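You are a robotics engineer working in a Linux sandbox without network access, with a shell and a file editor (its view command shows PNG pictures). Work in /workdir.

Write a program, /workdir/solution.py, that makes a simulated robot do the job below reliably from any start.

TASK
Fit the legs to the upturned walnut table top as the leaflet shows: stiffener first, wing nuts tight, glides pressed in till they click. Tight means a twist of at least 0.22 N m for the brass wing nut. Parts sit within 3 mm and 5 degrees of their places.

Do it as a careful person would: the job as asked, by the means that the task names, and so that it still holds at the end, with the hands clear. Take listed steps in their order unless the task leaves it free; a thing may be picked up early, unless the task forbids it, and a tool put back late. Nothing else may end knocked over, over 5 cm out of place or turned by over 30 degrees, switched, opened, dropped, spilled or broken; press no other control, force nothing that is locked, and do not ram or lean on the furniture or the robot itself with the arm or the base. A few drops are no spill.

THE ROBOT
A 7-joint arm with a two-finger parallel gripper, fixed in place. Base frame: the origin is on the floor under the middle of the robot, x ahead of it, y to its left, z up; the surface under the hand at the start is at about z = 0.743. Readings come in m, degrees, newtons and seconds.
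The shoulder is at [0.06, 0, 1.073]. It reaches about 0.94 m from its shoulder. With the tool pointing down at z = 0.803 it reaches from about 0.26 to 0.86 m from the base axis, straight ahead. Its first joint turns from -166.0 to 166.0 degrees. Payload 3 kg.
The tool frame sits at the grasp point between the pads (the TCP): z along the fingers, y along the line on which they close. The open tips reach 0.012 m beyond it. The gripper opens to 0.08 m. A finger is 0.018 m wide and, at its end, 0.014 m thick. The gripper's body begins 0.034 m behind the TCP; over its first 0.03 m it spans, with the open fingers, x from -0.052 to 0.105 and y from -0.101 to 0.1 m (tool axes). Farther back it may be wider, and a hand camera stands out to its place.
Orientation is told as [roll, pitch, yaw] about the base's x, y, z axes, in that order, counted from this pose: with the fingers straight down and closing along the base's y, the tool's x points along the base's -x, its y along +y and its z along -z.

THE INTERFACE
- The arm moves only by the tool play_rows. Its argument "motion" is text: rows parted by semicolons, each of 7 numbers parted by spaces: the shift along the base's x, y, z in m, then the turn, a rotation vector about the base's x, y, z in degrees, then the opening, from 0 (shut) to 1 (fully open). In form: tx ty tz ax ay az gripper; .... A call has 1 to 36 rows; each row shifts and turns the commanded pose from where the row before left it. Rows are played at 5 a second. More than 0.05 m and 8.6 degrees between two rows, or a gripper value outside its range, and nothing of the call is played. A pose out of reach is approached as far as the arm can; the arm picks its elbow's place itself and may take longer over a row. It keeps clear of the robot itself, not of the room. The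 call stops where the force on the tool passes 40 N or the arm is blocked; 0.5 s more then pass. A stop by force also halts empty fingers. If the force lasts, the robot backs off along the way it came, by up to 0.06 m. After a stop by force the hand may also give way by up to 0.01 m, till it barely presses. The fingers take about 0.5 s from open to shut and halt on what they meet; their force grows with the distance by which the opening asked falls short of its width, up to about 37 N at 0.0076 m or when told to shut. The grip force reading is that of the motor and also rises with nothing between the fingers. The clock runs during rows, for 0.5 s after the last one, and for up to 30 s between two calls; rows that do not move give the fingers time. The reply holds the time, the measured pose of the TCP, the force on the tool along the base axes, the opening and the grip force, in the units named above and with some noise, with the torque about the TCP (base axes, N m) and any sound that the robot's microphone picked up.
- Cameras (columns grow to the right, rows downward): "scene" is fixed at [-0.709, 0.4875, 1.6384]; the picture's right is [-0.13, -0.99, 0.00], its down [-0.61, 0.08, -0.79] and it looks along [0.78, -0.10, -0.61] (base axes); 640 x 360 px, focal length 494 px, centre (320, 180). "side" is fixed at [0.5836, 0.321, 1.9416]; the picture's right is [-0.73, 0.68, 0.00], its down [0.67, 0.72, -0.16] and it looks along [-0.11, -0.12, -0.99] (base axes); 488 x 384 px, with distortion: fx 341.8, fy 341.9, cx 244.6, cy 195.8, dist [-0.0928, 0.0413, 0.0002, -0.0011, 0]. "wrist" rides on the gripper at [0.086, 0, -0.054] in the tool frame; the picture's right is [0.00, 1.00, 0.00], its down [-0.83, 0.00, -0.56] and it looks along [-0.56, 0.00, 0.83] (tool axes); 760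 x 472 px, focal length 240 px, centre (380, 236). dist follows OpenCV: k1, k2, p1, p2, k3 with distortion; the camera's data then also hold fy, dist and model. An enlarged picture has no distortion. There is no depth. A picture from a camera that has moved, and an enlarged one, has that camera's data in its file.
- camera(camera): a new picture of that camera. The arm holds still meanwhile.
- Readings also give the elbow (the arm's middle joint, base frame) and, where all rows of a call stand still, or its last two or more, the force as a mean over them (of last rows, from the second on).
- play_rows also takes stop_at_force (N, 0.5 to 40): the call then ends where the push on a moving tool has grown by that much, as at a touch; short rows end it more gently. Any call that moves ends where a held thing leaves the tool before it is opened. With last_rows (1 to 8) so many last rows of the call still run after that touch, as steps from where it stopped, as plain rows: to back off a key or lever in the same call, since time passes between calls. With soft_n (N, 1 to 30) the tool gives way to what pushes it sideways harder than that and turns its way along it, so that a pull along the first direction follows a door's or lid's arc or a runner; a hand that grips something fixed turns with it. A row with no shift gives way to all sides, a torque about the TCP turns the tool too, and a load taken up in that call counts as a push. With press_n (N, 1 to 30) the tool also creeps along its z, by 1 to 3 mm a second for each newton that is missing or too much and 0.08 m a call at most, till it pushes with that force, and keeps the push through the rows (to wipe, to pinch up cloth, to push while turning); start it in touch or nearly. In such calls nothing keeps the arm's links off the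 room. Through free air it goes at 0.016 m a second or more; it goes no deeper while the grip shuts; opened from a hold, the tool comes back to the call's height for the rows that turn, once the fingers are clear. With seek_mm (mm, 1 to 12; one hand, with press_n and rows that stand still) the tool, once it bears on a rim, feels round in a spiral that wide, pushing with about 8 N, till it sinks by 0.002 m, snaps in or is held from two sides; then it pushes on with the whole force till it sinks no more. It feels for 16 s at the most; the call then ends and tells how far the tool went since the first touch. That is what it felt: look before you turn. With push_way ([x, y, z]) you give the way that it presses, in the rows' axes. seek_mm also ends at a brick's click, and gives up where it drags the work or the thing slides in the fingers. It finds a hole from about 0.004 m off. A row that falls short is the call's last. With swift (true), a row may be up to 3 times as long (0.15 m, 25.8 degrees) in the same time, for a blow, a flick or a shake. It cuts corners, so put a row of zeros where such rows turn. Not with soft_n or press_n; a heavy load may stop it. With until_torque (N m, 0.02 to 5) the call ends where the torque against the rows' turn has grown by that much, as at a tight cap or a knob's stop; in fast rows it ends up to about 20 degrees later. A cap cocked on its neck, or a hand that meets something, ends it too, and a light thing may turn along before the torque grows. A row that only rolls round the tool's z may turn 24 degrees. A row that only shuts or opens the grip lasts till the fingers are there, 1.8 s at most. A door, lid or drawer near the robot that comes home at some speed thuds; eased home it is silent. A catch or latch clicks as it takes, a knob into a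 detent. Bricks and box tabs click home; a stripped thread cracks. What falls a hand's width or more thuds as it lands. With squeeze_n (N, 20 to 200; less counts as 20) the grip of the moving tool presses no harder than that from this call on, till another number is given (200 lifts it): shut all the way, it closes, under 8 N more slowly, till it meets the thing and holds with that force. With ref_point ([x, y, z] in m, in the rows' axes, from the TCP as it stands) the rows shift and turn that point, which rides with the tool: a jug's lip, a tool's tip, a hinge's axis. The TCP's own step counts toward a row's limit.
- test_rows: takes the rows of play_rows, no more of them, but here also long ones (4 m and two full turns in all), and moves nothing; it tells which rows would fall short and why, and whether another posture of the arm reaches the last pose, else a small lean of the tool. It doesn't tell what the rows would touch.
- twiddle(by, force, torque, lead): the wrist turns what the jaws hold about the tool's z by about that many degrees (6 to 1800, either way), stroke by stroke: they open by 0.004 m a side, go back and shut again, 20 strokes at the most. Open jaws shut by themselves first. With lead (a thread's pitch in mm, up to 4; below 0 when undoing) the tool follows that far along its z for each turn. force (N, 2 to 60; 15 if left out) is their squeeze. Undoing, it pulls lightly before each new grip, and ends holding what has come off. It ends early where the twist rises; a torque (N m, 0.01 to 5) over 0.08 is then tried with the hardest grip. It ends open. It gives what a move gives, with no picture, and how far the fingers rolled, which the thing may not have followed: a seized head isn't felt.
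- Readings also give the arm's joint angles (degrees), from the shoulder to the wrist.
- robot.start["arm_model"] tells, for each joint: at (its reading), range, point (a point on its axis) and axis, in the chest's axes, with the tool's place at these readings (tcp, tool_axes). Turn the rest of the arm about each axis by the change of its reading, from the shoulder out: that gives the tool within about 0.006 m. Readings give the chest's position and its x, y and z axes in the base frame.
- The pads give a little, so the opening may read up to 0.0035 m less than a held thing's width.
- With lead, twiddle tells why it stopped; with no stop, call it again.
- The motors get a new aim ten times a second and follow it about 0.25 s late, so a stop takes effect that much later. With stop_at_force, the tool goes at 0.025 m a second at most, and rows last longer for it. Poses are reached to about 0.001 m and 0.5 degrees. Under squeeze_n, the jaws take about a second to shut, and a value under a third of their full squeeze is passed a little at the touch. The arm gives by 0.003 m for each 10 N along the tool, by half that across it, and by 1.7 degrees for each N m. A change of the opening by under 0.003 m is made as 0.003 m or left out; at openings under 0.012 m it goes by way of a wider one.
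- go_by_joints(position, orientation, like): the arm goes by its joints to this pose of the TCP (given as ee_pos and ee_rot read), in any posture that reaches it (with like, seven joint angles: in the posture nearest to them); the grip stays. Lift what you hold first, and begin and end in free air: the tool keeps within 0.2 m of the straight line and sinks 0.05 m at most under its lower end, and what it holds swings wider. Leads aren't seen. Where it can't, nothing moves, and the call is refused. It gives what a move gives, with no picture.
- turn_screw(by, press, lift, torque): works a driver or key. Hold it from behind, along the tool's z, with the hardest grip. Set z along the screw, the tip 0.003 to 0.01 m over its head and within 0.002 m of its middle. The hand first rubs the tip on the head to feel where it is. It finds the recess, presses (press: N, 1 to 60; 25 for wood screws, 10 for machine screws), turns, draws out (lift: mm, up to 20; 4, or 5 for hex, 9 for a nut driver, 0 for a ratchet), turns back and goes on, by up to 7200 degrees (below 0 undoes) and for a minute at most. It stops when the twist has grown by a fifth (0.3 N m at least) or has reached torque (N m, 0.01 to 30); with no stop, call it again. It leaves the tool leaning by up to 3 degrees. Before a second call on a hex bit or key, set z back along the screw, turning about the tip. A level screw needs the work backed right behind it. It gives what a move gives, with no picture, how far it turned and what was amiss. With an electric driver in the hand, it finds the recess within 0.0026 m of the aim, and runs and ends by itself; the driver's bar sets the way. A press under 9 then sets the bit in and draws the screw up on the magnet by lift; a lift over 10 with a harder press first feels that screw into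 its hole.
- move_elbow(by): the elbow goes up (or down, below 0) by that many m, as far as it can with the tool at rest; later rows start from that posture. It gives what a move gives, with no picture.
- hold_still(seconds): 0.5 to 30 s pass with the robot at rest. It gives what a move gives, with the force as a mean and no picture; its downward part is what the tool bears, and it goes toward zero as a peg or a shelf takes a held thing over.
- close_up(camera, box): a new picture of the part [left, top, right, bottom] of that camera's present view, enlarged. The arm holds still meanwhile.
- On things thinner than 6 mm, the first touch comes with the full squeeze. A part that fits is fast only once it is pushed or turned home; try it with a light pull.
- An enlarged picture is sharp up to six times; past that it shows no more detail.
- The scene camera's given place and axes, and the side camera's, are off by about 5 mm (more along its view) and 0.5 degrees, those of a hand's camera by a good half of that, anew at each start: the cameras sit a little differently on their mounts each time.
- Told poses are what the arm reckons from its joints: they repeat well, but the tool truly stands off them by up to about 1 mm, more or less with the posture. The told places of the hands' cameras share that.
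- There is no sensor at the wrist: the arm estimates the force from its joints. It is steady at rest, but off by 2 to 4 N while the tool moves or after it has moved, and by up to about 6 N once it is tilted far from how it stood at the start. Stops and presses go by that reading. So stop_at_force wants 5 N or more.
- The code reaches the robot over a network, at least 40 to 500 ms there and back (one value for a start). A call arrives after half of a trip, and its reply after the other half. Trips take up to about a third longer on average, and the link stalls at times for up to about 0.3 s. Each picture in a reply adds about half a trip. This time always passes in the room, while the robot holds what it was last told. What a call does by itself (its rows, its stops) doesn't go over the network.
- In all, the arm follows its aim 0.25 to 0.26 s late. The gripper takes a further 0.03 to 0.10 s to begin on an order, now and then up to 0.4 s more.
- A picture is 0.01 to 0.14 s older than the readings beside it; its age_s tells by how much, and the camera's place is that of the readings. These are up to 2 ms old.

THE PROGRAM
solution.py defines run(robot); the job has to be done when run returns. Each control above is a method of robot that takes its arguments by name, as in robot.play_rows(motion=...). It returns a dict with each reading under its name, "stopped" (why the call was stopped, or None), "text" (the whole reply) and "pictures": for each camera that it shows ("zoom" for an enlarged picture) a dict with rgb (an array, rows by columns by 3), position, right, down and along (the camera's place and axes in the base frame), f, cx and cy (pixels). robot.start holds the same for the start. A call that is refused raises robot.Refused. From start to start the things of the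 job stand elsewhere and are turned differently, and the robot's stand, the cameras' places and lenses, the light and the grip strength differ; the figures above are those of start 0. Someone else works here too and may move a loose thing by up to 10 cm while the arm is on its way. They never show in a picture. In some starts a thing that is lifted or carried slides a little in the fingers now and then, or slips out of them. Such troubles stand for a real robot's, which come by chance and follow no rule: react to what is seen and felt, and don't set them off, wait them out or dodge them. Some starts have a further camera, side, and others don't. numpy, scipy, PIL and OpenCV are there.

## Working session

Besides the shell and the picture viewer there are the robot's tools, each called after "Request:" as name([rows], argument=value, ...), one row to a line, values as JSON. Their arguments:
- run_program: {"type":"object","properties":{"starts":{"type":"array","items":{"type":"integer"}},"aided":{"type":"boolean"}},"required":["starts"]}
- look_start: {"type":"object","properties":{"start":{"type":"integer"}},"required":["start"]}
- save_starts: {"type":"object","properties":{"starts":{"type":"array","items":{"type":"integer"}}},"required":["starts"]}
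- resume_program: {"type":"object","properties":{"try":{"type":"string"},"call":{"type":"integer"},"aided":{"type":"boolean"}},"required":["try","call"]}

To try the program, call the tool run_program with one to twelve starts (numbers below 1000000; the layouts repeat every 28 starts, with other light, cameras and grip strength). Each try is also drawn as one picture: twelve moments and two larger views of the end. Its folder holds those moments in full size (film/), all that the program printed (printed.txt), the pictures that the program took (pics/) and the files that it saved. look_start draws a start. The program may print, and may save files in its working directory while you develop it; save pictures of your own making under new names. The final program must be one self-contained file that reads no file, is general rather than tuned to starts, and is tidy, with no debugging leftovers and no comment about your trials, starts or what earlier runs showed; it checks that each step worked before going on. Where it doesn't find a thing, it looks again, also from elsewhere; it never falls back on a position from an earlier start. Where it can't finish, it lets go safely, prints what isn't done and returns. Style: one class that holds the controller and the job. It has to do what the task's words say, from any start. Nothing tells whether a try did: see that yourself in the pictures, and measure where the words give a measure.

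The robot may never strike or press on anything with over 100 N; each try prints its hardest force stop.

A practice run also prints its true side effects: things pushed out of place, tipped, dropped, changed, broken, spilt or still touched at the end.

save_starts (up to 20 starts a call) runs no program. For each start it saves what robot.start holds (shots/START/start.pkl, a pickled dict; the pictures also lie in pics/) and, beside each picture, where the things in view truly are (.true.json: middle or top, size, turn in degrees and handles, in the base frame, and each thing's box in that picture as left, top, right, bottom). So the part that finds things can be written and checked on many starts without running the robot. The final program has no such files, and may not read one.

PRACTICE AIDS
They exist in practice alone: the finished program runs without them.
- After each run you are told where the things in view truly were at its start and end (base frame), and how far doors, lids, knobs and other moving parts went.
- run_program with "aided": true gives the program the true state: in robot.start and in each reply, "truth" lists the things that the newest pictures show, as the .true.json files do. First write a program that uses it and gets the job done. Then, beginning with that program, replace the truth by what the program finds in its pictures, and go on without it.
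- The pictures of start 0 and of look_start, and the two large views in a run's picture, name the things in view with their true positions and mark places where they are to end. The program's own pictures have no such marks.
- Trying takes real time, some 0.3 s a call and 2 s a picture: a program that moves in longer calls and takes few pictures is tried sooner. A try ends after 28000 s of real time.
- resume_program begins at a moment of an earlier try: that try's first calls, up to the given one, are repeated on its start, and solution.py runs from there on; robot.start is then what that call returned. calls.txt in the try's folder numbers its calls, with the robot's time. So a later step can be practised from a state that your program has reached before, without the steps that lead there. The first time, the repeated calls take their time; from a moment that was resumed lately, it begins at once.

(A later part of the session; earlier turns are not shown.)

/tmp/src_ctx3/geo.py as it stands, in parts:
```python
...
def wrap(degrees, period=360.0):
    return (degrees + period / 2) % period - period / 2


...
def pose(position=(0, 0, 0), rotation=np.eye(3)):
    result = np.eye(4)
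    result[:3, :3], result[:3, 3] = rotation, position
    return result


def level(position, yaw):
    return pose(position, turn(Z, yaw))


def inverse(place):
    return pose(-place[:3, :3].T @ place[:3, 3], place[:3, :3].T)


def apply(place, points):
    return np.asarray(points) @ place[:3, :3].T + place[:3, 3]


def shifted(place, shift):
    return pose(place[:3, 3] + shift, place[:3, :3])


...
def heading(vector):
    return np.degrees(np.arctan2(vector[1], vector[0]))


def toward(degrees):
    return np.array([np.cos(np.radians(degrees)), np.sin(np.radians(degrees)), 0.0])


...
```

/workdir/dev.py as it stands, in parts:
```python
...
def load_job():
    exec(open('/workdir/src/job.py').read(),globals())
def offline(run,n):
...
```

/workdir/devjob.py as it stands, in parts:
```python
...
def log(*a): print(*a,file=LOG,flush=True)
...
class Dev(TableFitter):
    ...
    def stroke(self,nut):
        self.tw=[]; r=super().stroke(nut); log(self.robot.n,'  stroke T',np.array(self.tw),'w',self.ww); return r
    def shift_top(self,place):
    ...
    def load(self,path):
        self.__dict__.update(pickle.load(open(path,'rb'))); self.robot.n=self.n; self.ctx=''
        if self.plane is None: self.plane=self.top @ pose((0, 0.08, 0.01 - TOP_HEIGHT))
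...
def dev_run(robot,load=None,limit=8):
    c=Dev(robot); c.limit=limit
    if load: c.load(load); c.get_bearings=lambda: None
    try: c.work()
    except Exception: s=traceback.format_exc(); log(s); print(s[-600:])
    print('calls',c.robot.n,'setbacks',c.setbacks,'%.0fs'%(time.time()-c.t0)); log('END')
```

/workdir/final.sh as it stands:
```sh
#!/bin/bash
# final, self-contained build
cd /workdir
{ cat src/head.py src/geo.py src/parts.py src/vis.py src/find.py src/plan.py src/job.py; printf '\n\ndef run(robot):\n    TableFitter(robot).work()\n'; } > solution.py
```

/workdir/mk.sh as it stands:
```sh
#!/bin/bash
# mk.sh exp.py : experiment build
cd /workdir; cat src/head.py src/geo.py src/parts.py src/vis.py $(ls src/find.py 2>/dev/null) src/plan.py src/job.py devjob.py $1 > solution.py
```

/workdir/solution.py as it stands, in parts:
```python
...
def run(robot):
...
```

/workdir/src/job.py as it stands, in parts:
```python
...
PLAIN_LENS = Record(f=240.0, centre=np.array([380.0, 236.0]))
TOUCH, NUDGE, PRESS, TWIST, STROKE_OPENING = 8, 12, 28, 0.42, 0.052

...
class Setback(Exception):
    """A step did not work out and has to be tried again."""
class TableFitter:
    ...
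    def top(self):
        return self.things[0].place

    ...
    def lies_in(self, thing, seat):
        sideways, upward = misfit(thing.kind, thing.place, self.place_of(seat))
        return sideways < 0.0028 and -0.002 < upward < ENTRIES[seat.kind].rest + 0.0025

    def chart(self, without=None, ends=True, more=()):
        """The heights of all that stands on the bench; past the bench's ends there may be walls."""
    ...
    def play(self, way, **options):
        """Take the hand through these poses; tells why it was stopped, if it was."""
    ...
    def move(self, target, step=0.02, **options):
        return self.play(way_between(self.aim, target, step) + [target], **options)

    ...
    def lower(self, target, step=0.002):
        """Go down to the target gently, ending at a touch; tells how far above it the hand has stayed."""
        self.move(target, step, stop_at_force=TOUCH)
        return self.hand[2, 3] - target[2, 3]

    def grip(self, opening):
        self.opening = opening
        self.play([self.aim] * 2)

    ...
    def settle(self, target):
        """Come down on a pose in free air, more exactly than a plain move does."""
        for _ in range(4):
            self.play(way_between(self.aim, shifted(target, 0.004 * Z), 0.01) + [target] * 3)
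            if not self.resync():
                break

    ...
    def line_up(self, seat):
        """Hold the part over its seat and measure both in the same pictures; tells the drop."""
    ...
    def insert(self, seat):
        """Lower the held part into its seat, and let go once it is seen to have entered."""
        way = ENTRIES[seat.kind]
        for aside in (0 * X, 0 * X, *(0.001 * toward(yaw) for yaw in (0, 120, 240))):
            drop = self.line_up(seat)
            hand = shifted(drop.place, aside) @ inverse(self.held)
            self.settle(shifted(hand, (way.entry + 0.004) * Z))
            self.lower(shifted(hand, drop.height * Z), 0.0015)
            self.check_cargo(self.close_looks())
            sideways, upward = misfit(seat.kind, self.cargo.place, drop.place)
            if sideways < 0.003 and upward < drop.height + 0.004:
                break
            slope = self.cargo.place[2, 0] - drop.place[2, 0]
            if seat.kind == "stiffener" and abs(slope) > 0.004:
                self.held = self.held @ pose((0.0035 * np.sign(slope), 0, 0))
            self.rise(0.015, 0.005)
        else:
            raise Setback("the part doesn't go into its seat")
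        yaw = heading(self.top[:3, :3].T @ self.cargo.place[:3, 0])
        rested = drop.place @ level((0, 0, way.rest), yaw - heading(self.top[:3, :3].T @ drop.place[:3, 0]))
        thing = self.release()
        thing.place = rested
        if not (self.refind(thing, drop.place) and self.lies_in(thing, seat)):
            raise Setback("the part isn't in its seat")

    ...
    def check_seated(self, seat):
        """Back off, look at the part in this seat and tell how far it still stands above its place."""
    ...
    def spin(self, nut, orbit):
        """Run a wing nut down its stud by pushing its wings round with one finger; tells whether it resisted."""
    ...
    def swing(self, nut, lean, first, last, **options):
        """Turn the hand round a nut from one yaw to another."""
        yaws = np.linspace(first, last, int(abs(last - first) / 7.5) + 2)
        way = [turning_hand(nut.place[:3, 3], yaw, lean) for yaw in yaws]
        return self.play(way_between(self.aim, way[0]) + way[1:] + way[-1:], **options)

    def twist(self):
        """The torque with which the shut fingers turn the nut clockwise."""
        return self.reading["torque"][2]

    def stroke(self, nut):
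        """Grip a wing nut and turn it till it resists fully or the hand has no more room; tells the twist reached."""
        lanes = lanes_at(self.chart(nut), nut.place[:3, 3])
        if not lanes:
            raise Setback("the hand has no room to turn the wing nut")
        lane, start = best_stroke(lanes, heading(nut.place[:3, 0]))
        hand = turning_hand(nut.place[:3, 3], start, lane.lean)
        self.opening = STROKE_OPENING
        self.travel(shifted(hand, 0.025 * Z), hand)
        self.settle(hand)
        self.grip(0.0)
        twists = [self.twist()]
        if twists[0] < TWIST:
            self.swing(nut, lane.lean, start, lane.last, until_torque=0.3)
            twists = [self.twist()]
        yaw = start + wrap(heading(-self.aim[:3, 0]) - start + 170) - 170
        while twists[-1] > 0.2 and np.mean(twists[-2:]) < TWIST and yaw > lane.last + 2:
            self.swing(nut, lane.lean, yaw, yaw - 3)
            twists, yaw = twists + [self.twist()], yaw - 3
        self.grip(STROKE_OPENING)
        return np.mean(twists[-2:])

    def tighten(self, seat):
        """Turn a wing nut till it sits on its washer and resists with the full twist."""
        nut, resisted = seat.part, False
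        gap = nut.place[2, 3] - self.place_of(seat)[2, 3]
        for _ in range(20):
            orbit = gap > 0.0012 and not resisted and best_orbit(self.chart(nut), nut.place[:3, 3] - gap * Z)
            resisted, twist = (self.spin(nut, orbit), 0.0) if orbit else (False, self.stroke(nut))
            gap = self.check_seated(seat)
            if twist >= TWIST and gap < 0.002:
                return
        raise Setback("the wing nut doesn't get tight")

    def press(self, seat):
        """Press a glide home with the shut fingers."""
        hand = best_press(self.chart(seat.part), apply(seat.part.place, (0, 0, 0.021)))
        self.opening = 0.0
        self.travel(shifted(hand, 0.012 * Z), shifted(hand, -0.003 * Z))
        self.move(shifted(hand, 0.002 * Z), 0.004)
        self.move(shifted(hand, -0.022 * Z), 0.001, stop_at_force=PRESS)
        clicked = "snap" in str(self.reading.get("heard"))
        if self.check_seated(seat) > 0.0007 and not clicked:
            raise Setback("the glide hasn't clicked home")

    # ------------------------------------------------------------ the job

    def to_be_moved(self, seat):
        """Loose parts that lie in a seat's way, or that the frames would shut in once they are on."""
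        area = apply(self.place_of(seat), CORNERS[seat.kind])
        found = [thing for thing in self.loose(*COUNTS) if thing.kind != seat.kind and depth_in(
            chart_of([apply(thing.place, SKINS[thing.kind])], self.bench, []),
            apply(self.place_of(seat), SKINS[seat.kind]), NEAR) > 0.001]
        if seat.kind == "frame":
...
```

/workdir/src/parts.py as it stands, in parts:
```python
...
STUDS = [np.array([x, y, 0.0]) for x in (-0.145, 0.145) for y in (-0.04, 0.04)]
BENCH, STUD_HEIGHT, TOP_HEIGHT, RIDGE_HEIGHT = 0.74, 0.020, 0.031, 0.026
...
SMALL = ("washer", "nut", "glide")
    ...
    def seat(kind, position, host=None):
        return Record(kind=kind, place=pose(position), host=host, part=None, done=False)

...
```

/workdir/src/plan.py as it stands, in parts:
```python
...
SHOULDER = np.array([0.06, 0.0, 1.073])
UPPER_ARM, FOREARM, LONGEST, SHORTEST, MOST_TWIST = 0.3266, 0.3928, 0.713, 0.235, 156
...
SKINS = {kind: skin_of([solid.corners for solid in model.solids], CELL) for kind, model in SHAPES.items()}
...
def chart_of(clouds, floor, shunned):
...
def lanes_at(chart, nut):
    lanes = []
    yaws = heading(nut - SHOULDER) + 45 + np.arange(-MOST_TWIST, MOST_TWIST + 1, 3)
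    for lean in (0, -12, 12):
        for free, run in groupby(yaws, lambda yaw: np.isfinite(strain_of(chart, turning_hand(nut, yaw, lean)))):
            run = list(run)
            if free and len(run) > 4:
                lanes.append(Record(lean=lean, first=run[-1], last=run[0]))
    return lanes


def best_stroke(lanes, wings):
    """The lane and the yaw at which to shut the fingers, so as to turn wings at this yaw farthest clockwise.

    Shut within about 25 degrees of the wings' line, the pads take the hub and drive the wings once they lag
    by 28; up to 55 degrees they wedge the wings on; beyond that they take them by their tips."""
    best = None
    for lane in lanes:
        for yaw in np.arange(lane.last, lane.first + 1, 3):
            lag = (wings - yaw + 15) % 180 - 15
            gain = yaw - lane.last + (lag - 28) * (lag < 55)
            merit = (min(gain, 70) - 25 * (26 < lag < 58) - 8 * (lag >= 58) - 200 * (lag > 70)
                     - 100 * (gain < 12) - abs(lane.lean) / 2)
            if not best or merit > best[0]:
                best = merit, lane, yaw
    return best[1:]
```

```bash
cd /workdir && grep -A3 "TEXT" runs/033_start3/log.txt | cut -c1-900; grep -E "misfit|gap|STOP|lower off" runs/033_start3/log.txt | cut -c1-260
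```

```text
TEXT 4.0 clock: 482.2
ee_pos: [0.4166, 0.1108, 0.9066]
ee_rot: [-0.5, -0.2, 45.1]
force: [-2.0, 0.3, 3.9]
--
TEXT 3.5 clock: 494.6
ee_pos: [0.417, 0.1106, 0.9066]
ee_rot: [-0.6, -0.2, 75.5]
force: [-1.8, 0.0, 2.5]
--
TEXT 8.899999999999977 clock: 513.0
ee_pos: [0.4168, 0.1145, 0.9069]
ee_rot: [0.0, 0.3, 75.3]
force: [-2.1, 0.0, 0.4]
--
TEXT 9.299999999999955 clock: 530.8
ee_pos: [0.4169, 0.1104, 0.9068]
ee_rot: [-0.5, -0.2, 75.3]
force: [-1.1, 0.8, 2.4]
315 STOP pos [417.8 111.1 915. ] F [-1.6 -0.5  1. ] Tz 0.18 w 0.0248 stopped in row 5: the force on the tool changed by as much as was asked; the commanded pos 
315   lower off [-0.38  0.03  8.02  0.06 -0.36 -0.13] F [-1.6 -0.5  1. ]
316 STOP pos [416.6 110.8 906.6] F [-2.02  0.11  7.28] Tz 0.03 w 0.0248 stopped in row 2: it sank and bears again, or is held from two sides; the commanded pose i 
misfit (np.float64(0.0006956111771252062), np.float64(0.001955910609018896))
gap [ 0.    0.1  -0.5  -0.07 -0.07 -0.  ]
323 STOP pos [417.3 109.5 915.2] F [-1.7  0.   2.8] Tz 0.01 w 0.0248 stopped in row 4: the force on the tool changed by as much as was asked; the commanded pos 
323   lower off [ 0.4   0.17  8.19  0.09 -0.16  0.14] F [-1.7  0.   2.8]
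324 STOP pos [417.  110.6 906.6] F [-2.46  0.56  7.05] Tz 0.01 w 0.0248 stopped in row 2: it sank and bears again, or is held from two sides; the commanded pose i 
misfit (np.float64(0.0004493941332229256), np.float64(0.0018070786701617214))
gap [-0.1 -0.2 -0.4  0.   0.   0. ]
332 STOP pos [416.8 114.5 906.9] F [-1.56 -0.07  8.4 ] Tz -0.09 w 0.0248 stopped in row 2: it sank and bears again, or is held from two sides; the commanded pose i 
misfit (np.float64(0.0040678531293093225), np.float64(0.002250920505686538))
gap [ 0.    0.5  -0.5  -0.03 -0.1   0.  ]
339 STOP pos [414.9 110.9 915.3] F [-0.6 -0.6  2.1] Tz 0.15 w 0.0248 stopped in row 4: the force on the tool changed by as much as was asked; the commanded pos 
339   lower off [ 0.16  0.46  8.29 -0.01  0.08  0.03] F [-0.6 -0.6  2.1]
340 STOP pos [416.9 110.4 906.8] F [-0.6   1.    7.72] Tz -0.02 w 0.0248 stopped in row 2: it sank and bears again, or is held from two sides; the commanded pose i 
misfit (np.float64(0.0006262456292933034), np.float64(0.002661838311690312))
gap [-0.5  -0.2  -0.5   0.1  -0.03 -0.  ]
```

```bash
cd /workdir && cat > /tmp/ed.py <<'EOF'
J='/workdir/src/job.py'; P='/workdir/src/plan.py'; F='/workdir/src/find.py'; D='/workdir/devjob.py'; R='/workdir/src/parts.py'; V='/workdir/src/vis.py'; G='/workdir/src/geo.py'
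def sub(path, old, new):
    s=open(path).read()
    assert s.count(old)==1, (s.count(old), path, old[:70])
    open(path,'w').write(s.replace(old,new))
def between(path, a, b, new):
    s=open(path).read(); i=s.index(a); j=s.index(b,i); open(path,'w').write(s[:i]+new+s[j:])
EOF
python3 - <<'EOF'
exec(open('/tmp/ed.py').read())
sub(J,'''        for aside in (0 * X, 0 * X, *(0.001 * toward(yaw) for yaw in (0, 120, 240))):
            drop = self.line_up(seat)
            hand = shifted(drop.place, aside) @ inverse(self.held)
            self.settle(shifted(hand, (way.entry + 0.004) * Z))
            self.lower(shifted(hand, drop.height * Z), 0.0015)
''','''        for aside in (0 * X, 0 * X, *(0.001 * toward(yaw) for yaw in (0, 120, 240))):
            drop = self.line_up(seat)
            hand = shifted(drop.place, aside) @ inverse(self.held)
            self.settle(shifted(hand, (way.entry + 0.004) * Z))
            height = drop.height + self.lower(shifted(hand, drop.height * Z), 0.0015)
            if seat.kind in SMALL and height > way.entry - 0.0025:
                self.play([self.aim] * 2, press_n=TOUCH, seek_mm=3, push_way=[0, 0, -1])
''')
between(J,'''        twists = [self.twist()]
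        if twists[0] < TWIST:''','''    def tighten(self, seat):''','''        twists = [self.twist()]
        if twists[0] < TWIST:
            self.swing(nut, lane.lean, start, lane.last, until_torque=0.3)
            twists = [self.twist()]
        yaw = start + wrap(heading(-self.aim[:3, 0]) - start + 170) - 170
        while not firm(twists) and yaw > lane.last - 3:
            step = 2 if twists[-1] > 0.15 else 3
            self.swing(nut, lane.lean, yaw, yaw - step)
            twists, yaw = twists + [self.twist()], yaw - step
        self.grip(STROKE_OPENING)
        return firm(twists)

''')
sub(J,'''"""Grip a wing nut and turn it till it resists fully or the hand has no more room; tells the twist reached."""
''','''"""Grip a wing nut and turn it as far as the hand has room; tells whether it resisted with the full twist."""
        def firm(readings):
            return readings[-1] > TWIST + 0.15 or len(readings) > 1 and np.mean(readings[-2:]) > TWIST

''')
sub(J,'''            resisted, twist = (self.spin(nut, orbit), 0.0) if orbit else (False, self.stroke(nut))
            gap = self.check_seated(seat)
            if twist >= TWIST and gap < 0.002:''','''            resisted, tight = (self.spin(nut, orbit), False) if orbit else (False, self.stroke(nut))
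            gap = self.check_seated(seat)
            if tight and gap < 0.0025:''')
sub(J,'orbit = gap > 0.0012 and','orbit = gap > 0.0018 and')
between(J,'''        self.move(shifted(hand, 0.002 * Z), 0.004)''','''    # ------------------------------------------------------------ the job''','''        for force in PRESSES:
            self.move(shifted(hand, 0.002 * Z), 0.004)
            self.move(shifted(hand, -0.022 * Z), 0.001, stop_at_force=force)
            clicked = "snap" in str(self.reading.get("heard"))
            if clicked:
                break
        if self.check_seated(seat) > 0.0017 and not clicked:
            raise Setback("the glide hasn't clicked home")

''')
sub(J,'TOUCH, NUDGE, PRESS, TWIST, STROKE_OPENING = 8, 12, 28, 0.42, 0.052','TOUCH, NUDGE, PRESSES, TWIST, STROKE_OPENING = 8, 12, (26, 34), 0.42, 0.052')
sub(P,'yaws = heading(nut - SHOULDER) + 45 + np.arange(-MOST_TWIST, MOST_TWIST + 1, 3)','yaws = heading(nut - SHOULDER) + 45 + np.arange(-MOST_TWIST, MOST_TWIST + 1, 3)')
sub(P,'first=run[-1], last=run[0]))','first=run[-1], last=run[1]))')
EOF
./final.sh && cp solution.py /tmp/final_v1.py && python3 -c "import solution"
```

```text
(no output)
```

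```bash
cd /workdir && ./mk.sh /tmp/full.py && cat /tmp/full.py
```

```text
def run(robot):
    dev_run(robot,limit=5)
```

Request:
run_program(starts=[0,1])

```text
start 0: the program ran to its end; ended at 1368 s after 754 calls; force stops 0; side effects: none; picture: runs/034_start0/film.png
truly, at the start (base frame, m): steel stiffener middle [0.922, 0.018, 0.747], turned -153.0 degrees; steel leg frame middle [0.222, 0.44, 0.8], turned -45.0 degrees; steel leg frame middle [0.651, 0.084, 0.8], turned -48.0 degrees; wide washer middle [0.1, 0.477, 0.767], turned -46.0 degrees; wide washer middle [0.143, 0.519, 0.767], turned -46.0 degrees; wide washer middle [0.186, 0.561, 0.767], turned -46.0 degrees; wide washer middle [0.228, 0.603, 0.767], turned -46.0 degrees; brass wing nut middle [0.688, 0.02, 0.75], turned 21.0 degrees; white glide middle [0.339, 0.652, 0.75], turned -149.0 degrees; brass wing nut middle [0.799, 0.119, 0.75], turned -50.0 degrees; white glide middle [0.056, 0.399, 0.75], turned 61.0 degrees; brass wing nut middle [0.661, -0.154, 0.75], turned 149.0 degrees; white glide middle [-0.012, 0.537, 0.75], turned 122.0 degrees; brass wing nut middle [0.75, 0.04, 0.75], turned -175.0 degrees; white glide middle [0.194, 0.702, 0.753], turned -1.0 degrees; walnut table top middle [0.438, 0.269, 0.766], turned -45.0 degrees
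truly, at the end (base frame, m): steel stiffener middle [0.436, 0.267, 0.764], turned -44.0 degrees; steel leg frame middle [0.333, 0.367, 0.831], turned -44.0 degrees; steel leg frame middle [0.541, 0.166, 0.831], turned -44.0 degrees; wide washer middle [0.512, 0.136, 0.776], turned -15.0 degrees; wide washer middle [0.306, 0.339, 0.776], turned -15.0 degrees; wide washer middle [0.362, 0.396, 0.776], turned -15.0 degrees; wide washer middle [0.568, 0.194, 0.776], turned -60.0 degrees; brass wing nut middle [0.305, 0.339, 0.787], turned 138.0 degrees; white glide middle [0.339, 0.652, 0.75], turned -149.0 degrees; brass wing nut middle [0.361, 0.396, 0.787], turned 1.0 degrees; white glide middle [0.056, 0.399, 0.75], turned 61.0 degrees; brass wing nut middle [0.661, -0.154, 0.75], turned 149.0 degrees; white glide middle [-0.012, 0.537, 0.75], turned 122.0 degrees; brass wing nut middle [0.75, 0.04, 0.75], turned -175.0 degrees; white glide middle [0.194, 0.702, 0.753], turned -1.0 degrees; walnut table top middle [0.437, 0.266, 0.766], turned -44.0 degrees
Setback: a part is no longer where it was
Setback: the wing nut doesn't get tight
Setback: the nut is no longer in its seat
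Setback: the part has slipped out of the fingers
Setback: the part has slipped out of the fingers
Setback: the part has slipped out of the fingers
t call last):
  File "solution.py", line 1786, in dev_run
    try: c.work()
         ~~~~~~^^
  File "solution.py", line 1654, in work
    ready = ready and self.persist(lambda: self.advance(seat), lambda: seat.done)
                      ~~~~~~~~~~~~^^^^^^^^^^^^^^^^^^^^^^^^^^^^^^^^^^^^^^^^^^^^^^^
  File "solution.py", line 1641, in persist
    self.recover()
    ~~~~~~~~~~~~^^
  File "solution.py", line 1773, in recover
    if self.setbacks>self.limit: raise SystemError('too many setbacks')
                                 ^^^^^^^^^^^^^^^^^^^^^^^^^^^^^^^^^^^^^^
SystemError: too many setbacks

calls 754 setbacks 6 1224s

start 1: the program ran to its end; ended at 3419 s after 1699 calls; force stops 0; side effects: none; picture: runs/034_start1/film.png
truly, at the start (base frame, m): steel stiffener middle [0.639, 0.21, 0.747], turned 46.0 degrees; steel leg frame middle [0.216, 0.633, 0.8], turned -47.0 degrees; steel leg frame middle [0.576, 0.236, 0.8], turned -39.0 degrees; wide washer middle [0.09, 0.61, 0.767], turned -44.0 degrees; wide washer middle [0.132, 0.653, 0.767], turned -44.0 degrees; wide washer middle [0.174, 0.696, 0.767], turned -44.0 degrees; wide washer middle [0.215, 0.739, 0.767], turned -44.0 degrees; brass wing nut middle [0.596, 0.059, 0.75], turned 3.0 degrees; white glide middle [0.113, 0.836, 0.75], turned -25.0 degrees; brass wing nut middle [0.725, 0.393, 0.75], turned 150.0 degrees; white glide middle [0.038, 0.777, 0.75], turned 68.0 degrees; brass wing nut middle [0.777, 0.178, 0.75], turned -55.0 degrees; white glide middle [0.09, 0.503, 0.75], turned 101.0 degrees; brass wing nut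 middle [0.66, 0.122, 0.75], turned -144.0 degrees; white glide middle [0.404, 0.726, 0.75], turned 92.0 degrees; walnut table top middle [0.403, 0.445, 0.766], turned -45.0 degrees
truly, at the end (base frame, m): steel stiffener middle [0.402, 0.443, 0.764], turned 134.0 degrees; steel leg frame middle [0.302, 0.547, 0.831], turned -46.0 degrees; steel leg frame middle [0.502, 0.338, 0.831], turned -46.0 degrees; wide washer middle [0.474, 0.31, 0.776], turned -15.0 degrees; wide washer middle [0.272, 0.518, 0.776], turned -15.0 degrees; wide washer middle [0.33, 0.574, 0.776], turned -15.0 degrees; wide washer middle [0.532, 0.366, 0.776], turned -30.0 degrees; brass wing nut middle [0.475, 0.311, 0.787], turned 50.0 degrees; white glide middle [0.113, 0.836, 0.75], turned -25.0 degrees; brass wing nut middle [0.272, 0.518, 0.787], turned 76.0 degrees; white glide middle [0.038, 0.777, 0.75], turned 68.0 degrees; brass wing nut middle [0.532, 0.366, 0.787], turned 2.0 degrees; white glide middle [0.09, 0.503, 0.75], turned 101.0 degrees; brass wing nut middle [0.33, 0.574, 0.787], turned -132.0 degrees; white glide middle [0.404, 0.726, 0.75], turned 92.0 degrees; walnut table top middle [0.402, 0.442, 0.766], turned -46.0 degrees
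Setback: the wing nut doesn't get tight
Setback: the wing nut doesn't get tight
Setback: the wing nut doesn't get tight
Setback: the wing nut doesn't get tight
Setback: the wing nut doesn't get tight
Setback: the nut is no longer in its seat
t call last):
  File "solution.py", line 1786, in dev_run
    try: c.work()
         ~~~~~~^^
  File "solution.py", line 1654, in work
    ready = ready and self.persist(lambda: self.advance(seat), lambda: seat.done)
                      ~~~~~~~~~~~~^^^^^^^^^^^^^^^^^^^^^^^^^^^^^^^^^^^^^^^^^^^^^^^
  File "solution.py", line 1641, in persist
    self.recover()
    ~~~~~~~~~~~~^^
  File "solution.py", line 1773, in recover
    if self.setbacks>self.limit: raise SystemError('too many setbacks')
                                 ^^^^^^^^^^^^^^^^^^^^^^^^^^^^^^^^^^^^^^
SystemError: too many setbacks

calls 1699 setbacks 6 3232s
```

```bash
cd /workdir && cat > lg.sh <<'EOF'
#!/bin/bash
# lg.sh run [from] [to] : condensed log
awk -v a=${2:-0} -v b=${3:-99999} '($1+0>=a && $1+0<=b)' /workdir/runs/$1/log.txt | grep -v "^  \|^Trace\|^$\| scan \|>> take\|   host \|test every" | sed 's/ | 2nd.*//; s/shown/sh/; s/  */ /g; s/stopped in row \([0-9]*\): the \([a-z]*\).*asked.*pos[a-z ]*/row \1 \2/; s/check_cargo/cc/; s/refind/rf/' | cut -c1-${W:-130}
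EOF
./lg.sh 034_start0 | grep -v "rf .* OK\|cc .* OK\|shut pos" | head -150
```

```text
4 top OK [437.6 265.1 770.9] yaw 135 tilt 0.0 sup 0.93 sh 0.00 ovl 0.00
7 STOP pos [394.7 221.9 783. ] F [-1.4 0.6 -0.9] Tz -0.04 w 0.0199 stopped in row 16: the force on the tool changed by as much as 
7 lower off [-0.7 -0.6 17.2 0. 0. -0.1] F [-1.4 0.6 -0.9]
calib [0.42 1.13 2.16 0.06 0.14 0.37] True [438.23 268.6 770.1 ]
27 find_leaflet leaflet OK [115.7 179.3 -30.9] yaw 1 tilt 0.0 sup 0.92 sh 0.52 ovl 0.86
27 >> survey t=26
47 find_holder holder OK [-414.7 -1.7 -31.2] yaw -1 tilt 0.1 sup 0.86 sh 0.87 ovl 0.75
56 MOVE stiffener [520. 164.3 -30.8] yaw 72 tilt 0.1 seat lean 20 cost 5.4 w 0.014 [-0.04 0. 0.01] 0.4s
71 >> insert stiffener t=85
79 misfit 0.7 up 10.9
85 misfit 1.2 up 0.3
85 MOVE frame [-274.7 -31.8 -31.2] yaw -0 tilt 0.1 seat lean 10 cost 2.8 w 0.022 [0. 0.12 0.1 ] 3.0s
100 >> insert frame t=120
111 misfit 0.8 up 1.4
115 misfit 1.2 up 0.9
118 unwind [ 19. 26. 35.5 109.7 -15.5 60.1 -72.8] [ 31.4 -26.8 2.1 150.8 1. 55.6 -12.1]
118 MOVE frame [281.7 19.2 -31.1] yaw 177 tilt 0.0 seat lean 10 cost 3.1 w 0.022 [0. 0.12 0.1 ] 3.0s
132 >> insert frame t=156
140 lower off [ 0.21 -0.23 1.01 -0.12 -0.03 0.17] F [-0.1 0.3 -4.6]
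143 misfit 0.7 up 1.6
147 misfit 1.5 up 1.1
150 unwind [ 39. -14.4 -31.2 160.8 -3.6 23.6 -123.8] [ 31.3 -26.4 1.9 150.3 1.2 56.2 -12.7]
150 MOVE washer [-387.2 -31.8 -5.2] yaw 45 tilt 0.2 seat lean 10 cost 3.4 w 0.024 [0. 0. 0.] 0.7s
164 >> insert washer t=191
170 misfit 0.5 up 8.5
174 misfit 0.3 up 0.8
174 MOVE washer [-385.7 27.9 -4.6] yaw 45 tilt 0.2 seat lean 10 cost 3.4 w 0.024 [0. 0. 0.] 0.8s
188 >> insert washer t=215
194 misfit 0.6 up 10.2
198 misfit 0.7 up 0.7
201 unwind [ 5.8 18.7 42.1 143.8 -8.8 12.6 -35.9] [ 34.8 -26.5 -1.4 150.6 -0.7 55.9 -11.4]
201 MOVE washer [-387.9 -91.9 -5.1] yaw 45 tilt 0.1 seat lean 10 cost 3.4 w 0.024 [0. 0. 0.] 0.6s
216 >> insert washer t=240
223 misfit 0.4 up 9.0
227 misfit 0.1 up 0.7
227 MOVE washer [-385.1 87.9 -4.7] yaw 45 tilt 0.2 seat lean 10 cost 3.5 w 0.024 [0. 0. 0.] 0.7s
241 >> insert washer t=265
248 misfit 0.5 up 10.2
252 misfit 0.7 up 0.9
252 MOVE nut [353.8 0.2 -31. ] yaw 66 tilt 0.3 seat lean 0 cost 0.7 w 0.016 [0. 0. 0.01] 0.3s
258 rf nut NO [348.1 14.6 -19. ] yaw -3 tilt 121.1 sup 0.01 sh 1.00 ovl 0.00
258 forget nut [353.8 0.2 -31. ] yaw 66 tilt 0.3
258 SETBACK in take a part is no longer where it was
258 >> recover t=283
265 check_top top OK [ 0.2 -0.2 -0. ] yaw -0 tilt 0.0 sup 0.95 sh 0.95 ovl 0.70
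265 >> survey t=293
265 MOVE nut [355. -60.6 -31.2] yaw 59 tilt 0.4 seat lean 0 cost 0.3 w 0.016 [0. 0. 0.01] 0.2s
279 >> insert nut t=308
284 STOP pos [307.1 343. 802.9] F [-2.1 0.6 -0.7] Tz 0.03 w 0.0149 row 6 force
284 lower off [-0.29 0.31 4.75 0.11 -0.31 0.03] F [-2.1 0.6 -0.7]
285 STOP pos [306.9 342.7 798.6] F [-1.67 -0.36 7.59] Tz -0.03 w 0.0149 stopped in row 2: it sank and bears again, or is held from
286 misfit 0.2 up 8.4
290 misfit 1.4 up 6.9
293 unwind [ 15.3 4.6 37.5 152.9 -11.4 22.4 -115.5] [ 34.6 -26.6 -1.2 150.7 -0.5 55.7 -11.1]
293 >> tighten nut t=340
299 STOP pos [325.4 315.2 799.2] F [-2.1 -2.2 1.9] Tz 0.04 w 0.0799 row 5 force
307 STOP pos [304.5 346.6 793. ] F [ 1.8 -1.6 0.6] Tz 0.56 w 0.0187 row 4 torque
309 stroke T [0.32 0.56 0.64] w 0.0192
312 MOVE nut [361.9 149.1 -30.8] yaw 176 tilt 0.5 seat lean 0 cost 1.0 w 0.016 [0. 0. 0.01] 0.3s
326 >> insert nut t=438
331 STOP pos [363.3 399.1 798.2] F [-1.5 0.1 0. ] Tz 0.03 w 0.0146 row 8 force
332 misfit 0.2 up 8.7
336 misfit 1.6 up 6.6
336 >> tighten nut t=457
342 STOP pos [400.8 372. 798.3] F [-1.1 1.1 -1. ] Tz -0.11 w 0.0799 row 3 force
354 stroke T [0.07 0.05 0.07] w 0.0142
366 stroke T [-0.12 -0.14 0.11] w 0.0139
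377 stroke T [-0.04 -0.07 0.07 0.07] w 0.0139
387 stroke T [-0.02 -0.05 -0.02] w 0.0139
400 stroke T [-0.09 -0.13 -0.1 0.03] w 0.0139
411 stroke T [ 0.03 -0.02 -0.08 0.08] w 0.0139
422 stroke T [-0.06 -0.06 0.01 0.09] w 0.0139
433 stroke T [-0.08 -0.09 0. ] w 0.0139
444 stroke T [-0.05 -0.04 0.07 0.21] w 0.0139
454 stroke T [-0.08 -0.03 -0.08] w 0.0142
465 stroke T [ 0.02 -0.01 -0.05] w 0.0139
475 stroke T [-0.14 -0.13 0.03] w 0.0139
485 stroke T [-0.07 -0.08 -0.01] w 0.0139
498 stroke T [-0.07 -0.06 0.17 0.09] w 0.0139
509 stroke T [-0.13 -0.1 0.08 0.1 ] w 0.0139
523 stroke T [-0.12 -0.1 -0.01 0.06] w 0.0139
534 stroke T [-0.05 0. 0.02 0.04] w 0.0139
545 stroke T [-0.02 -0.02 0.04 -0.01] w 0.0139
555 stroke T [-0.12 -0.12 -0.03] w 0.0139
558 SETBACK in tighten the wing nut doesn't get tight
558 >> recover t=886
564 check_top top OK [ 0.7 -1.6 -0. ] yaw 0 tilt 0.0 sup 0.94 sh 0.95 ovl 0.71
564 >> survey t=894
564 >> tighten nut t=894
573 stroke T [-0.12 -0.15 0.09 0.06] w 0.0142
584 stroke T [ 0.01 -0.01 -0.03 0.16] w 0.0139
595 stroke T [-0.14 -0.14 0.05 0.1 ] w 0.0139
606 stroke T [-0.07 -0.1 -0.03 0.08] w 0.0139
617 stroke T [-0.07 -0.09 -0.06 0.02] w 0.0139
629 stroke T [-0.14 -0.12 0.05 0.01] w 0.0139
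640 stroke T [-0.07 -0.09 0.01 0.09] w 0.0139
650 stroke T [ 0.02 -0.01 0.1 ] w 0.0139
662 stroke T [-0.11 -0.17 0.11 0.1 ] w 0.0139
673 stroke T [0. 0. 0. 0.06] w 0.0139
676 SETBACK in tighten the nut is no longer in its seat
676 >> recover t=1096
682 check_top top OK [ 0.6 -1.4 -0. ] yaw 0 tilt 0.0 sup 0.92 sh 0.95 ovl 0.71
682 >> survey t=1104
682 MOVE nut [-145.4 37.2 5.2] yaw 46 tilt 0.4 seat lean 10 cost 3.2 w 0.039 [0. 0. 0.01] 0.2s
697 forget nut [-144.8 38.6 26. ] yaw 46 tilt 0.6
697 LOST pos [363.1 397.4 817.4] F [-0.7 0.7 -0.8] Tz 0.01 w 0.0 stopped in row 5: the held thing left the tool; the commanded pos
697 SETBACK in take the part has slipped out of the fingers
697 >> recover t=1126
705 check_top top OK [ 0.2 -1.5 -0. ] yaw 0 tilt 0.0 sup 0.90 sh 0.95 ovl 0.71
708 >> survey t=1148
708 MOVE nut [-144.2 37.2 7.7] yaw 46 tilt 0.3 seat lean 10 cost 3.0 w 0.039 [0. 0. 0.01] 0.3s
724 forget nut [-144.2 37.5 28.6] yaw 47 tilt 0.2
724 LOST pos [362.8 396.2 819.9] F [-1.2 0.7 0.2] Tz -0.1 w 0.0 stopped in row 5: the held thing left the tool; the commanded pose
724 SETBACK in take the part has slipped out of the fingers
724 >> recover t=1170
732 check_top top OK [ 0.1 -1.7 -0. ] yaw 0 tilt 0.0 sup 0.91 sh 0.95 ovl 0.72
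735 >> survey t=1195
738 unwind [ 22.6 14. 29. 137. -13.3 31.2 -37.5] [ 31.7 -26.6 1.6 150.7 0.9 55.7 -12.3]
738 MOVE nut [-144.8 36.3 7.7] yaw 47 tilt 0.4 seat lean 10 cost 3.2 w 0.039 [0. 0. 0.01] 0.3s
752 >> insert nut t=1221
754 forget nut [-144.7 37.5 40.5] yaw 46 tilt 0.6
754 LOST pos [362.6 396.8 832.1] F [-2.3 -0.1 0.6] Tz -0.14 w 0.0 stopped in row 3: the held thing left the tool; the commanded po
754 SETBACK in line_up the part has slipped out of the fingers
SystemError: too many setbacks
END
```

```bash
cd /workdir && ./lg.sh 034_start0 331 440 | head -40; ./lg.sh 034_start0 660 680; echo; ./lg.sh 034_start1 | grep -v "cc .* OK\|shut pos" | grep -n "" | sed -n '60,135p' | cut -d: -f2-
```

```text
331 STOP pos [363.3 399.1 798.2] F [-1.5 0.1 0. ] Tz 0.03 w 0.0146 row 8 force
332 cc nut OK slip [ 0.27 0.02 -0.02 -0.06 0.04 -0.86] sup 0.82 sh 0.70 ovl 0.84
332 misfit 0.2 up 8.7
336 rf nut OK [-145.6 38.5 12.5] yaw -118 tilt 0.1 sup 0.93 sh 0.63 ovl 0.87
336 misfit 1.6 up 6.6
336 >> tighten nut t=457
342 STOP pos [400.8 372. 798.3] F [-1.1 1.1 -1. ] Tz -0.11 w 0.0799 row 3 force
345 rf nut OK [-145.4 39.1 6.1] yaw 51 tilt 0.8 sup 0.91 sh 0.41 ovl 0.87
354 stroke T [0.07 0.05 0.07] w 0.0142
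357 rf nut OK [-144.4 39.2 7.7] yaw 51 tilt 0.7 sup 0.92 sh 0.61 ovl 0.86
366 stroke T [-0.12 -0.14 0.11] w 0.0139
369 rf nut OK [-144.3 39.1 7.7] yaw 50 tilt 0.9 sup 0.90 sh 0.62 ovl 0.86
377 stroke T [-0.04 -0.07 0.07 0.07] w 0.0139
380 rf nut OK [-144.5 39.1 7.4] yaw 49 tilt 0.3 sup 0.95 sh 0.67 ovl 0.81
387 stroke T [-0.02 -0.05 -0.02] w 0.0139
390 rf nut OK [-144.1 39.2 7.3] yaw 49 tilt 0.4 sup 0.92 sh 0.61 ovl 0.85
400 stroke T [-0.09 -0.13 -0.1 0.03] w 0.0139
403 rf nut OK [-143.8 38.9 7.1] yaw 49 tilt 0.5 sup 0.91 sh 0.64 ovl 0.84
411 stroke T [ 0.03 -0.02 -0.08 0.08] w 0.0139
414 rf nut OK [-144. 38.9 7.1] yaw 49 tilt 0.6 sup 0.94 sh 0.64 ovl 0.85
422 stroke T [-0.06 -0.06 0.01 0.09] w 0.0139
425 rf nut OK [-144.4 38.5 7.7] yaw 48 tilt 0.8 sup 0.95 sh 0.64 ovl 0.84
433 stroke T [-0.08 -0.09 0. ] w 0.0139
436 rf nut OK [-144.1 38.5 7.4] yaw 48 tilt 0.8 sup 0.91 sh 0.64 ovl 0.84
662 stroke T [-0.11 -0.17 0.11 0.1 ] w 0.0139
665 rf nut OK [-144.1 38. 7.5] yaw 46 tilt 0.5 sup 0.91 sh 0.66 ovl 0.79
673 stroke T [0. 0. 0. 0.06] w 0.0139
676 rf nut OK [-145.4 37.2 5.2] yaw 46 tilt 0.4 sup 0.90 sh 0.27 ovl 0.82
676 SETBACK in tighten the nut is no longer in its seat
676 >> recover t=1096

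278 misfit 0.4 up 8.8
282 rf nut OK [-145.1 -39.9 14.4] yaw 139 tilt 0.1 sup 0.95 sh 0.65 ovl 0.92
282 misfit 0.1 up 8.5
282 >> tighten nut t=340
288 STOP pos [317.9 473.1 799.7] F [ 2.6 0.7 -0.2] Tz 0.12 w 0.0798 row 5 force
291 rf nut OK [-144.7 -40.7 7.7] yaw 123 tilt 0.4 sup 0.97 sh 0.47 ovl 0.83
298 stroke T [0.45 0.39] w 0.014
301 rf nut OK [-144.3 -41.6 5.9] yaw 121 tilt 0.6 sup 0.96 sh 0.61 ovl 0.92
301 MOVE nut [412. -47.5 -30.9] yaw 80 tilt 0.4 seat lean 0 cost 1.2 w 0.016 [0. 0. 0.01] 0.5s
307 rf nut OK [410.5 -47.3 -30.8] yaw 80 tilt 0.1 sup 0.91 sh 1.00 ovl 0.89
315 >> insert nut t=448
321 STOP pos [329.3 576.7 798.3] F [ 0.6 0.8 -0.8] Tz 0.03 w 0.0147 row 8 force
322 misfit 0.4 up 8.7
326 rf nut OK [-145. 39.7 14.3] yaw 117 tilt 0.1 sup 0.93 sh 0.63 ovl 0.89
326 misfit 0.3 up 8.3
326 >> tighten nut t=470
332 STOP pos [348.5 555.7 799.7] F [ 0. 1. -0.5] Tz 0.1 w 0.08 row 3 force
335 rf nut OK [-144.2 40. 7.5] yaw 107 tilt 1.0 sup 0.90 sh 0.68 ovl 0.91
341 STOP pos [329.8 576.4 794.3] F [-0.9 -0.2 -1.1] Tz 0.06 w 0.0139 row 4 torque
346 stroke T [0.16 0.06 0.24 0.33 0.48 0.45] w 0.0141
349 rf nut OK [-144.7 38.9 7.7] yaw 94 tilt 0.3 sup 0.94 sh 0.63 ovl 0.92
349 MOVE nut [ 410.5 -137.4 -31. ] yaw 48 tilt 0.4 seat lean 0 cost 0.7 w 0.016 [0. 0. 0.01] 0.3s
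355 rf nut OK [ 410.6 -136.5 -30.4] yaw 48 tilt 0.3 sup 0.88 sh 1.00 ovl 0.95
363 >> insert nut t=582
369 STOP pos [477.6 315. 799.5] F [ 1.6 0.7 -1.1] Tz 0.17 w 0.0149 row 8 force
369 lower off [-0.01 0.04 1.11 0.1 0.15 0.35] F [ 1.6 0.7 -1.1]
370 misfit 0.1 up 8.9
374 rf nut OK [144.7 -39.8 12.8] yaw 119 tilt 0.5 sup 0.94 sh 0.60 ovl 0.89
374 misfit 0.4 up 6.9
374 >> tighten nut t=605
380 STOP pos [517.4 271.3 799.8] F [ 4.4 0.8 -3.6] Tz 0.01 w 0.0796 row 4 force
383 rf nut OK [144.5 -40.1 6.1] yaw 106 tilt 0.6 sup 0.94 sh 0.60 ovl 0.89
388 STOP pos [478. 314.5 794.2] F [-0.1 3.3 -0.7] Tz 0.17 w 0.0139 row 4 torque
392 stroke T [0.31 0.17 0.17 0.37 0.62] w 0.014
395 rf nut OK [144.6 -42.5 5.4] yaw 95 tilt 0.3 sup 0.94 sh 0.27 ovl 0.88
395 MOVE nut [455.1 75.6 -31.2] yaw 170 tilt 0.5 seat lean 0 cost 1.1 w 0.016 [0. 0. 0.01] 0.3s
401 rf nut OK [453. 74.8 -30.9] yaw 170 tilt 0.8 sup 0.94 sh 1.00 ovl 0.95
409 >> insert nut t=711
415 misfit 0.2 up 8.6
419 rf nut OK [145.8 39.4 15.3] yaw -118 tilt 0.4 sup 0.96 sh 0.64 ovl 0.86
419 misfit 1.0 up 9.5
419 >> tighten nut t=731
425 STOP pos [572.1 344.3 799.2] F [-0.6 0.9 -0.9] Tz 0.19 w 0.08 row 3 force
428 rf nut OK [144.9 38.3 6.3] yaw 53 tilt 0.4 sup 0.95 sh 0.42 ovl 0.89
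438 stroke T [0.2 0.21 0.09 0.21] w 0.0141
441 rf nut OK [145.6 39.3 6.3] yaw 49 tilt 0.4 sup 0.94 sh 0.64 ovl 0.88
449 stroke T [-0.02 -0.01 0.05] w 0.0141
452 rf nut OK [145.4 39.3 6.4] yaw 49 tilt 0.3 sup 0.94 sh 0.60 ovl 0.89
461 stroke T [0.13 0.11 0.21] w 0.014
464 rf nut OK [145.7 39.1 6.7] yaw 49 tilt 0.6 sup 0.93 sh 0.62 ovl 0.88
474 stroke T [0.03 0.03 0.12 0.18] w 0.0139
477 rf nut OK [145.5 39.1 6.7] yaw 49 tilt 0.6 sup 0.94 sh 0.63 ovl 0.88
485 stroke T [0.19 0.16 0.3 0.32] w 0.0139
488 rf nut OK [145.4 39.1 7.6] yaw 49 tilt 0.4 sup 0.97 sh 0.65 ovl 0.84
495 stroke T [0.06 0.05 0.19] w 0.0139
498 rf nut OK [145.5 39. 7.4] yaw 49 tilt 0.6 sup 0.96 sh 0.65 ovl 0.84
505 stroke T [0.09 0.09 0.19] w 0.0139
508 rf nut OK [145.4 39.1 7.2] yaw 49 tilt 0.6 sup 0.96 sh 0.65 ovl 0.84
516 stroke T [0.24 0.24 0.43 0.33] w 0.0139
519 rf nut OK [144.9 38.4 6.1] yaw 49 tilt 0.4 sup 0.97 sh 0.66 ovl 0.85
527 stroke T [0.2 0.18 0.31 0.41] w 0.0139
530 rf nut OK [145.8 39.2 6.2] yaw 49 tilt 0.5 sup 0.94 sh 0.62 ovl 0.89
537 stroke T [0.05 0.04 0.2 ] w 0.0141
540 rf nut OK [145.8 39. 6.2] yaw 49 tilt 0.5 sup 0.90 sh 0.62 ovl 0.87
548 stroke T [0.18 0.23 0.25 0.2 ] w 0.0141
551 rf nut OK [145.6 39.1 6.3] yaw 49 tilt 0.5 sup 0.93 sh 0.62 ovl 0.88
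558 stroke T [0.05 0.08 0.18] w 0.014
561 rf nut OK [145.9 39.4 6.1] yaw 49 tilt 0.6 sup 0.93 sh 0.61 ovl 0.87
569 stroke T [0.13 0.12 0.28 0.37] w 0.0141
572 rf nut OK [146. 39.1 6.4] yaw 50 tilt 0.6 sup 0.92 sh 0.63 ovl 0.87
580 stroke T [0.07 0.05 0.08 0.31] w 0.0139
583 rf nut OK [146.1 39.3 6.3] yaw 49 tilt 0.4 sup 0.92 sh 0.63 ovl 0.90
591 stroke T [0.15 0.12 0.21 0.21] w 0.0139
594 rf nut OK [146. 39.5 6.4] yaw 49 tilt 0.5 sup 0.93 sh 0.62 ovl 0.90
602 stroke T [0.07 0.06 0.35 0.35] w 0.0139
605 rf nut OK [145.7 39.3 6.4] yaw 50 tilt 0.6 sup 0.95 sh 0.62 ovl 0.87
```

```bash
cd /workdir && python3 - <<'EOF'
exec(open('/tmp/ed.py').read())
sub(P,'for lean in (0, -12, 12):\n        for free','for lean in (0, -12, 12, -22, 22, -32, 32):\n        for free')
sub(P,'''            merit = (min(gain, 70) - 25 * (26 < lag < 58) - 8 * (lag >= 58) - 200 * (lag > 70)
                     - 100 * (gain < 12) - abs(lane.lean) / 2)
''','''            merit = (min(gain, 50) - 15 * (lag > 26) - 6 * max(0, lag - 64) - 12 * max(0, 15 - gain)
                     - abs(lane.lean) / 2)
''')
sub(J,'return sideways < 0.0028 and -0.002 < upward','return sideways < 0.006 and -0.003 < upward')
sub(J,'orbit = gap > 0.0018 and','orbit = gap > 0.0022 and')
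sub(J,'if tight and gap < 0.0025:','if tight and gap < 0.003:')
EOF
head -40 /tmp/plansim.py
```

```text
exec(open('/workdir/dev.py').read())
import sys,copy
L=pickle.load(open('/workdir/layouts.pkl','rb'))
def sim(th,verbose=True):
    top=th[0].place; bench=top[2,3]-TOP_HEIGHT
    wall=np.array([(x,y,0.6) for x in (-0.655,0.655) for y in np.arange(-0.2,0.5,0.002)])
    def chart(*wo): return chart_of([apply(t.place,SKINS[t.kind]) for t in th if not any(t is w for w in wo)]+[apply(top,wall)],bench,[])
    seats=seats_in_order(); out=[]; near=hand_at((0.4,0,1),0)
    for seat in seats:
        sp=(seat.host.part.place if seat.host else top)@seat.place
        for k in range(5):
            t0=time.time()
            loose=sorted([t for t in th if t.kind==seat.kind and not any(s.part is t for s in seats)],key=lambda t:np.linalg.norm(t.place[:3,3]-sp[:3,3]))
            ch=chart(); g=None
            for t in loose:
                g=best_grip(t,ch,chart(t),drops_into(t.kind,sp),near,0.003)
                if g: break
            if g:
                t.place=sp; seat.part=t; out.append('%s%.0f/%.1f%s'%(seat.kind[0],angle_between(g.hand[:3,2],-Z),g.cost,'w'*(g.pinch.width>0.03))+('(%.0fs)'%(time.time()-t0) if time.time()-t0>3 else '')); break
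            for t in loose:
                o=chart(t); dr=drops_onto(t,top,o); g=best_grip(t,ch,o,dr,near,0.003)
                if g: break
            if g:
                held=inverse(g.hand)@t.place; d=best_drop(o,held,g.pinch.width,dr(held)); out.append('STAGE-%s%.0f/%.1f->tilt%.0f'%(t.kind[0],angle_between(g.hand[:3,2],-Z),g.cost,tilt_of(d.place))+('(%.0fs)'%(time.time()-t0) if time.time()-t0>3 else '')); t.place=d.place
                if tilt_of(t.place)>92 and tilt_of(t.place)<110: t.place=resting(t.kind,turn(unit(np.cross(t.place[:3,2],Z)),tilt_of(t.place)-90)@t.place[:3,:3],middle_of(t),top[2,3])
            else:
                out.append('FAIL-%s%s'%(seat.kind,[(inverse(top)@t.place)[:2,3].round(2).tolist() for t in loose])); t=loose[0]; t.place=sp; seat.part=t; break
    return ' '.join(out)
if __name__=='__main__':
    for s in map(int,sys.argv[1:]):
        t=time.time(); print(s,sim(L[s]),'%.0fs'%(time.time()-t),flush=True)
```

```bash
cd /workdir && cat > /tmp/lanes.py <<'EOF'
exec(open('/workdir/dev.py').read())
L=pickle.load(open('/workdir/layouts.pkl','rb'))
for s in range(14):
    th=L[s]; top=th[0].place; bench=top[2,3]-TOP_HEIGHT
    things=[th[0]]+[t for t in th if t.kind=='leaflet']+[Record(kind='frame',place=top@pose((x,0,0))) for x in(-.145,.145)]
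    out=[]; t0=time.time()
    for k,stud in enumerate(STUDS):
        others=[Record(kind='nut',place=top@level(o+(0,0,.006),y)) for j,o in enumerate(STUDS) if j!=k for y in (0,45,90,135)]
        ch=chart_of([apply(t.place,SKINS[t.kind]) for t in things+others],bench,[])
        nut=apply(top,stud+(0,0,.006)); lanes=lanes_at(ch,nut)
        worst=(99,)
        for w in range(0,180,3):
            lane,yaw=best_stroke(lanes,w); lag=(w-yaw+15)%180-15; gain=yaw-lane.last+(lag-28)*(lag<55)
            q=min(gain,30)-3*max(0,lag-64)
            if q<worst[0]: worst=(q,int(lag),int(gain),lane.lean)
        out.append('lag%d g%d l%d'%worst[1:])
    print(s,np.round(top[:2,3],2),' | '.join(out),'%.1fs'%(time.time()-t0),flush=True)
EOF
python3 /tmp/lanes.py
```

```text
0 [0.44 0.27] lag23 g13 l-32 | lag70 g24 l-32 | lag73 g51 l-12 | lag72 g51 l-32 1.6s
1 [0.4  0.45] lag70 g42 l32 | lag69 g24 l-32 | lag25 g12 l-32 | lag24 g11 l-32 1.6s
2 [ 0.5  -0.02] lag72 g39 l32 | lag69 g23 l-32 | lag70 g45 l0 | lag72 g51 l-32 1.6s
3 [0.4 0.3] lag23 g13 l-32 | lag70 g21 l-32 | lag70 g39 l32 | lag73 g48 l-32 1.5s
4 [0.51 0.41] lag69 g42 l32 | lag70 g21 l-32 | lag25 g12 l-32 | lag23 g13 l-32 1.8s
5 [0.47 0.3 ] lag69 g39 l32 | lag71 g21 l-32 | lag70 g42 l32 | lag73 g51 l-32 1.7s
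6 [0.44 0.41] lag24 g14 l-32 | lag71 g21 l-32 | lag70 g39 l32 | lag71 g48 l-32 1.9s
7 [0.37 0.41] lag23 g13 l32 | lag71 g24 l-32 | lag23 g13 l-32 | lag70 g36 l-32 1.6s
8 [0.47 0.38] lag23 g16 l-32 | lag69 g21 l-32 | lag69 g42 l32 | lag73 g48 l-32 1.5s
9 [0.6  0.03] lag25 g12 l32 | lag70 g21 l-32 | lag69 g42 l32 | lag65 g15 l32 1.5s
10 [0.33 0.37] lag23 g16 l-32 | lag72 g24 l-32 | lag69 g42 l32 | lag74 g45 l-32 1.6s
11 [0.44 0.48] lag24 g14 l-32 | lag68 g21 l-32 | lag70 g42 l32 | lag72 g33 l-32 1.8s
12 [0.5  0.08] lag69 g42 l32 | lag70 g24 l-32 | lag24 g14 l-32 | lag70 g48 l-32 1.7s
13 [0.37 0.34] lag23 g13 l-32 | lag68 g21 l-32 | lag70 g39 l32 | lag70 g48 l-32 1.5s
```

```bash
cd /workdir && python3 - <<'EOF'
exec(open('/tmp/ed.py').read())
sub(D,"self.tw=[]; r=super().stroke(nut); log(self.robot.n,'  stroke T',np.array(self.tw),'w',self.ww); return r","""self.tw=[]; w=heading(nut.place[:3,0]); l,y=best_stroke(lanes_at(self.chart(nut),nut.place[:3,3]),w)
        r=super().stroke(nut); log(self.robot.n,'  stroke lean',l.lean,'lag %.0f room %.0f'%((w-y+15)%180-15,y-l.last),'T',np.array(self.tw),'w',self.ww); return r""")
sub(D,"except Exception: s=traceback.format_exc(); log(s); print(s[-600:])","except Exception: s=traceback.format_exc(); log(s); print(s[-200:])")
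EOF
./mk.sh /tmp/full.py
```

```text
(no output)
```

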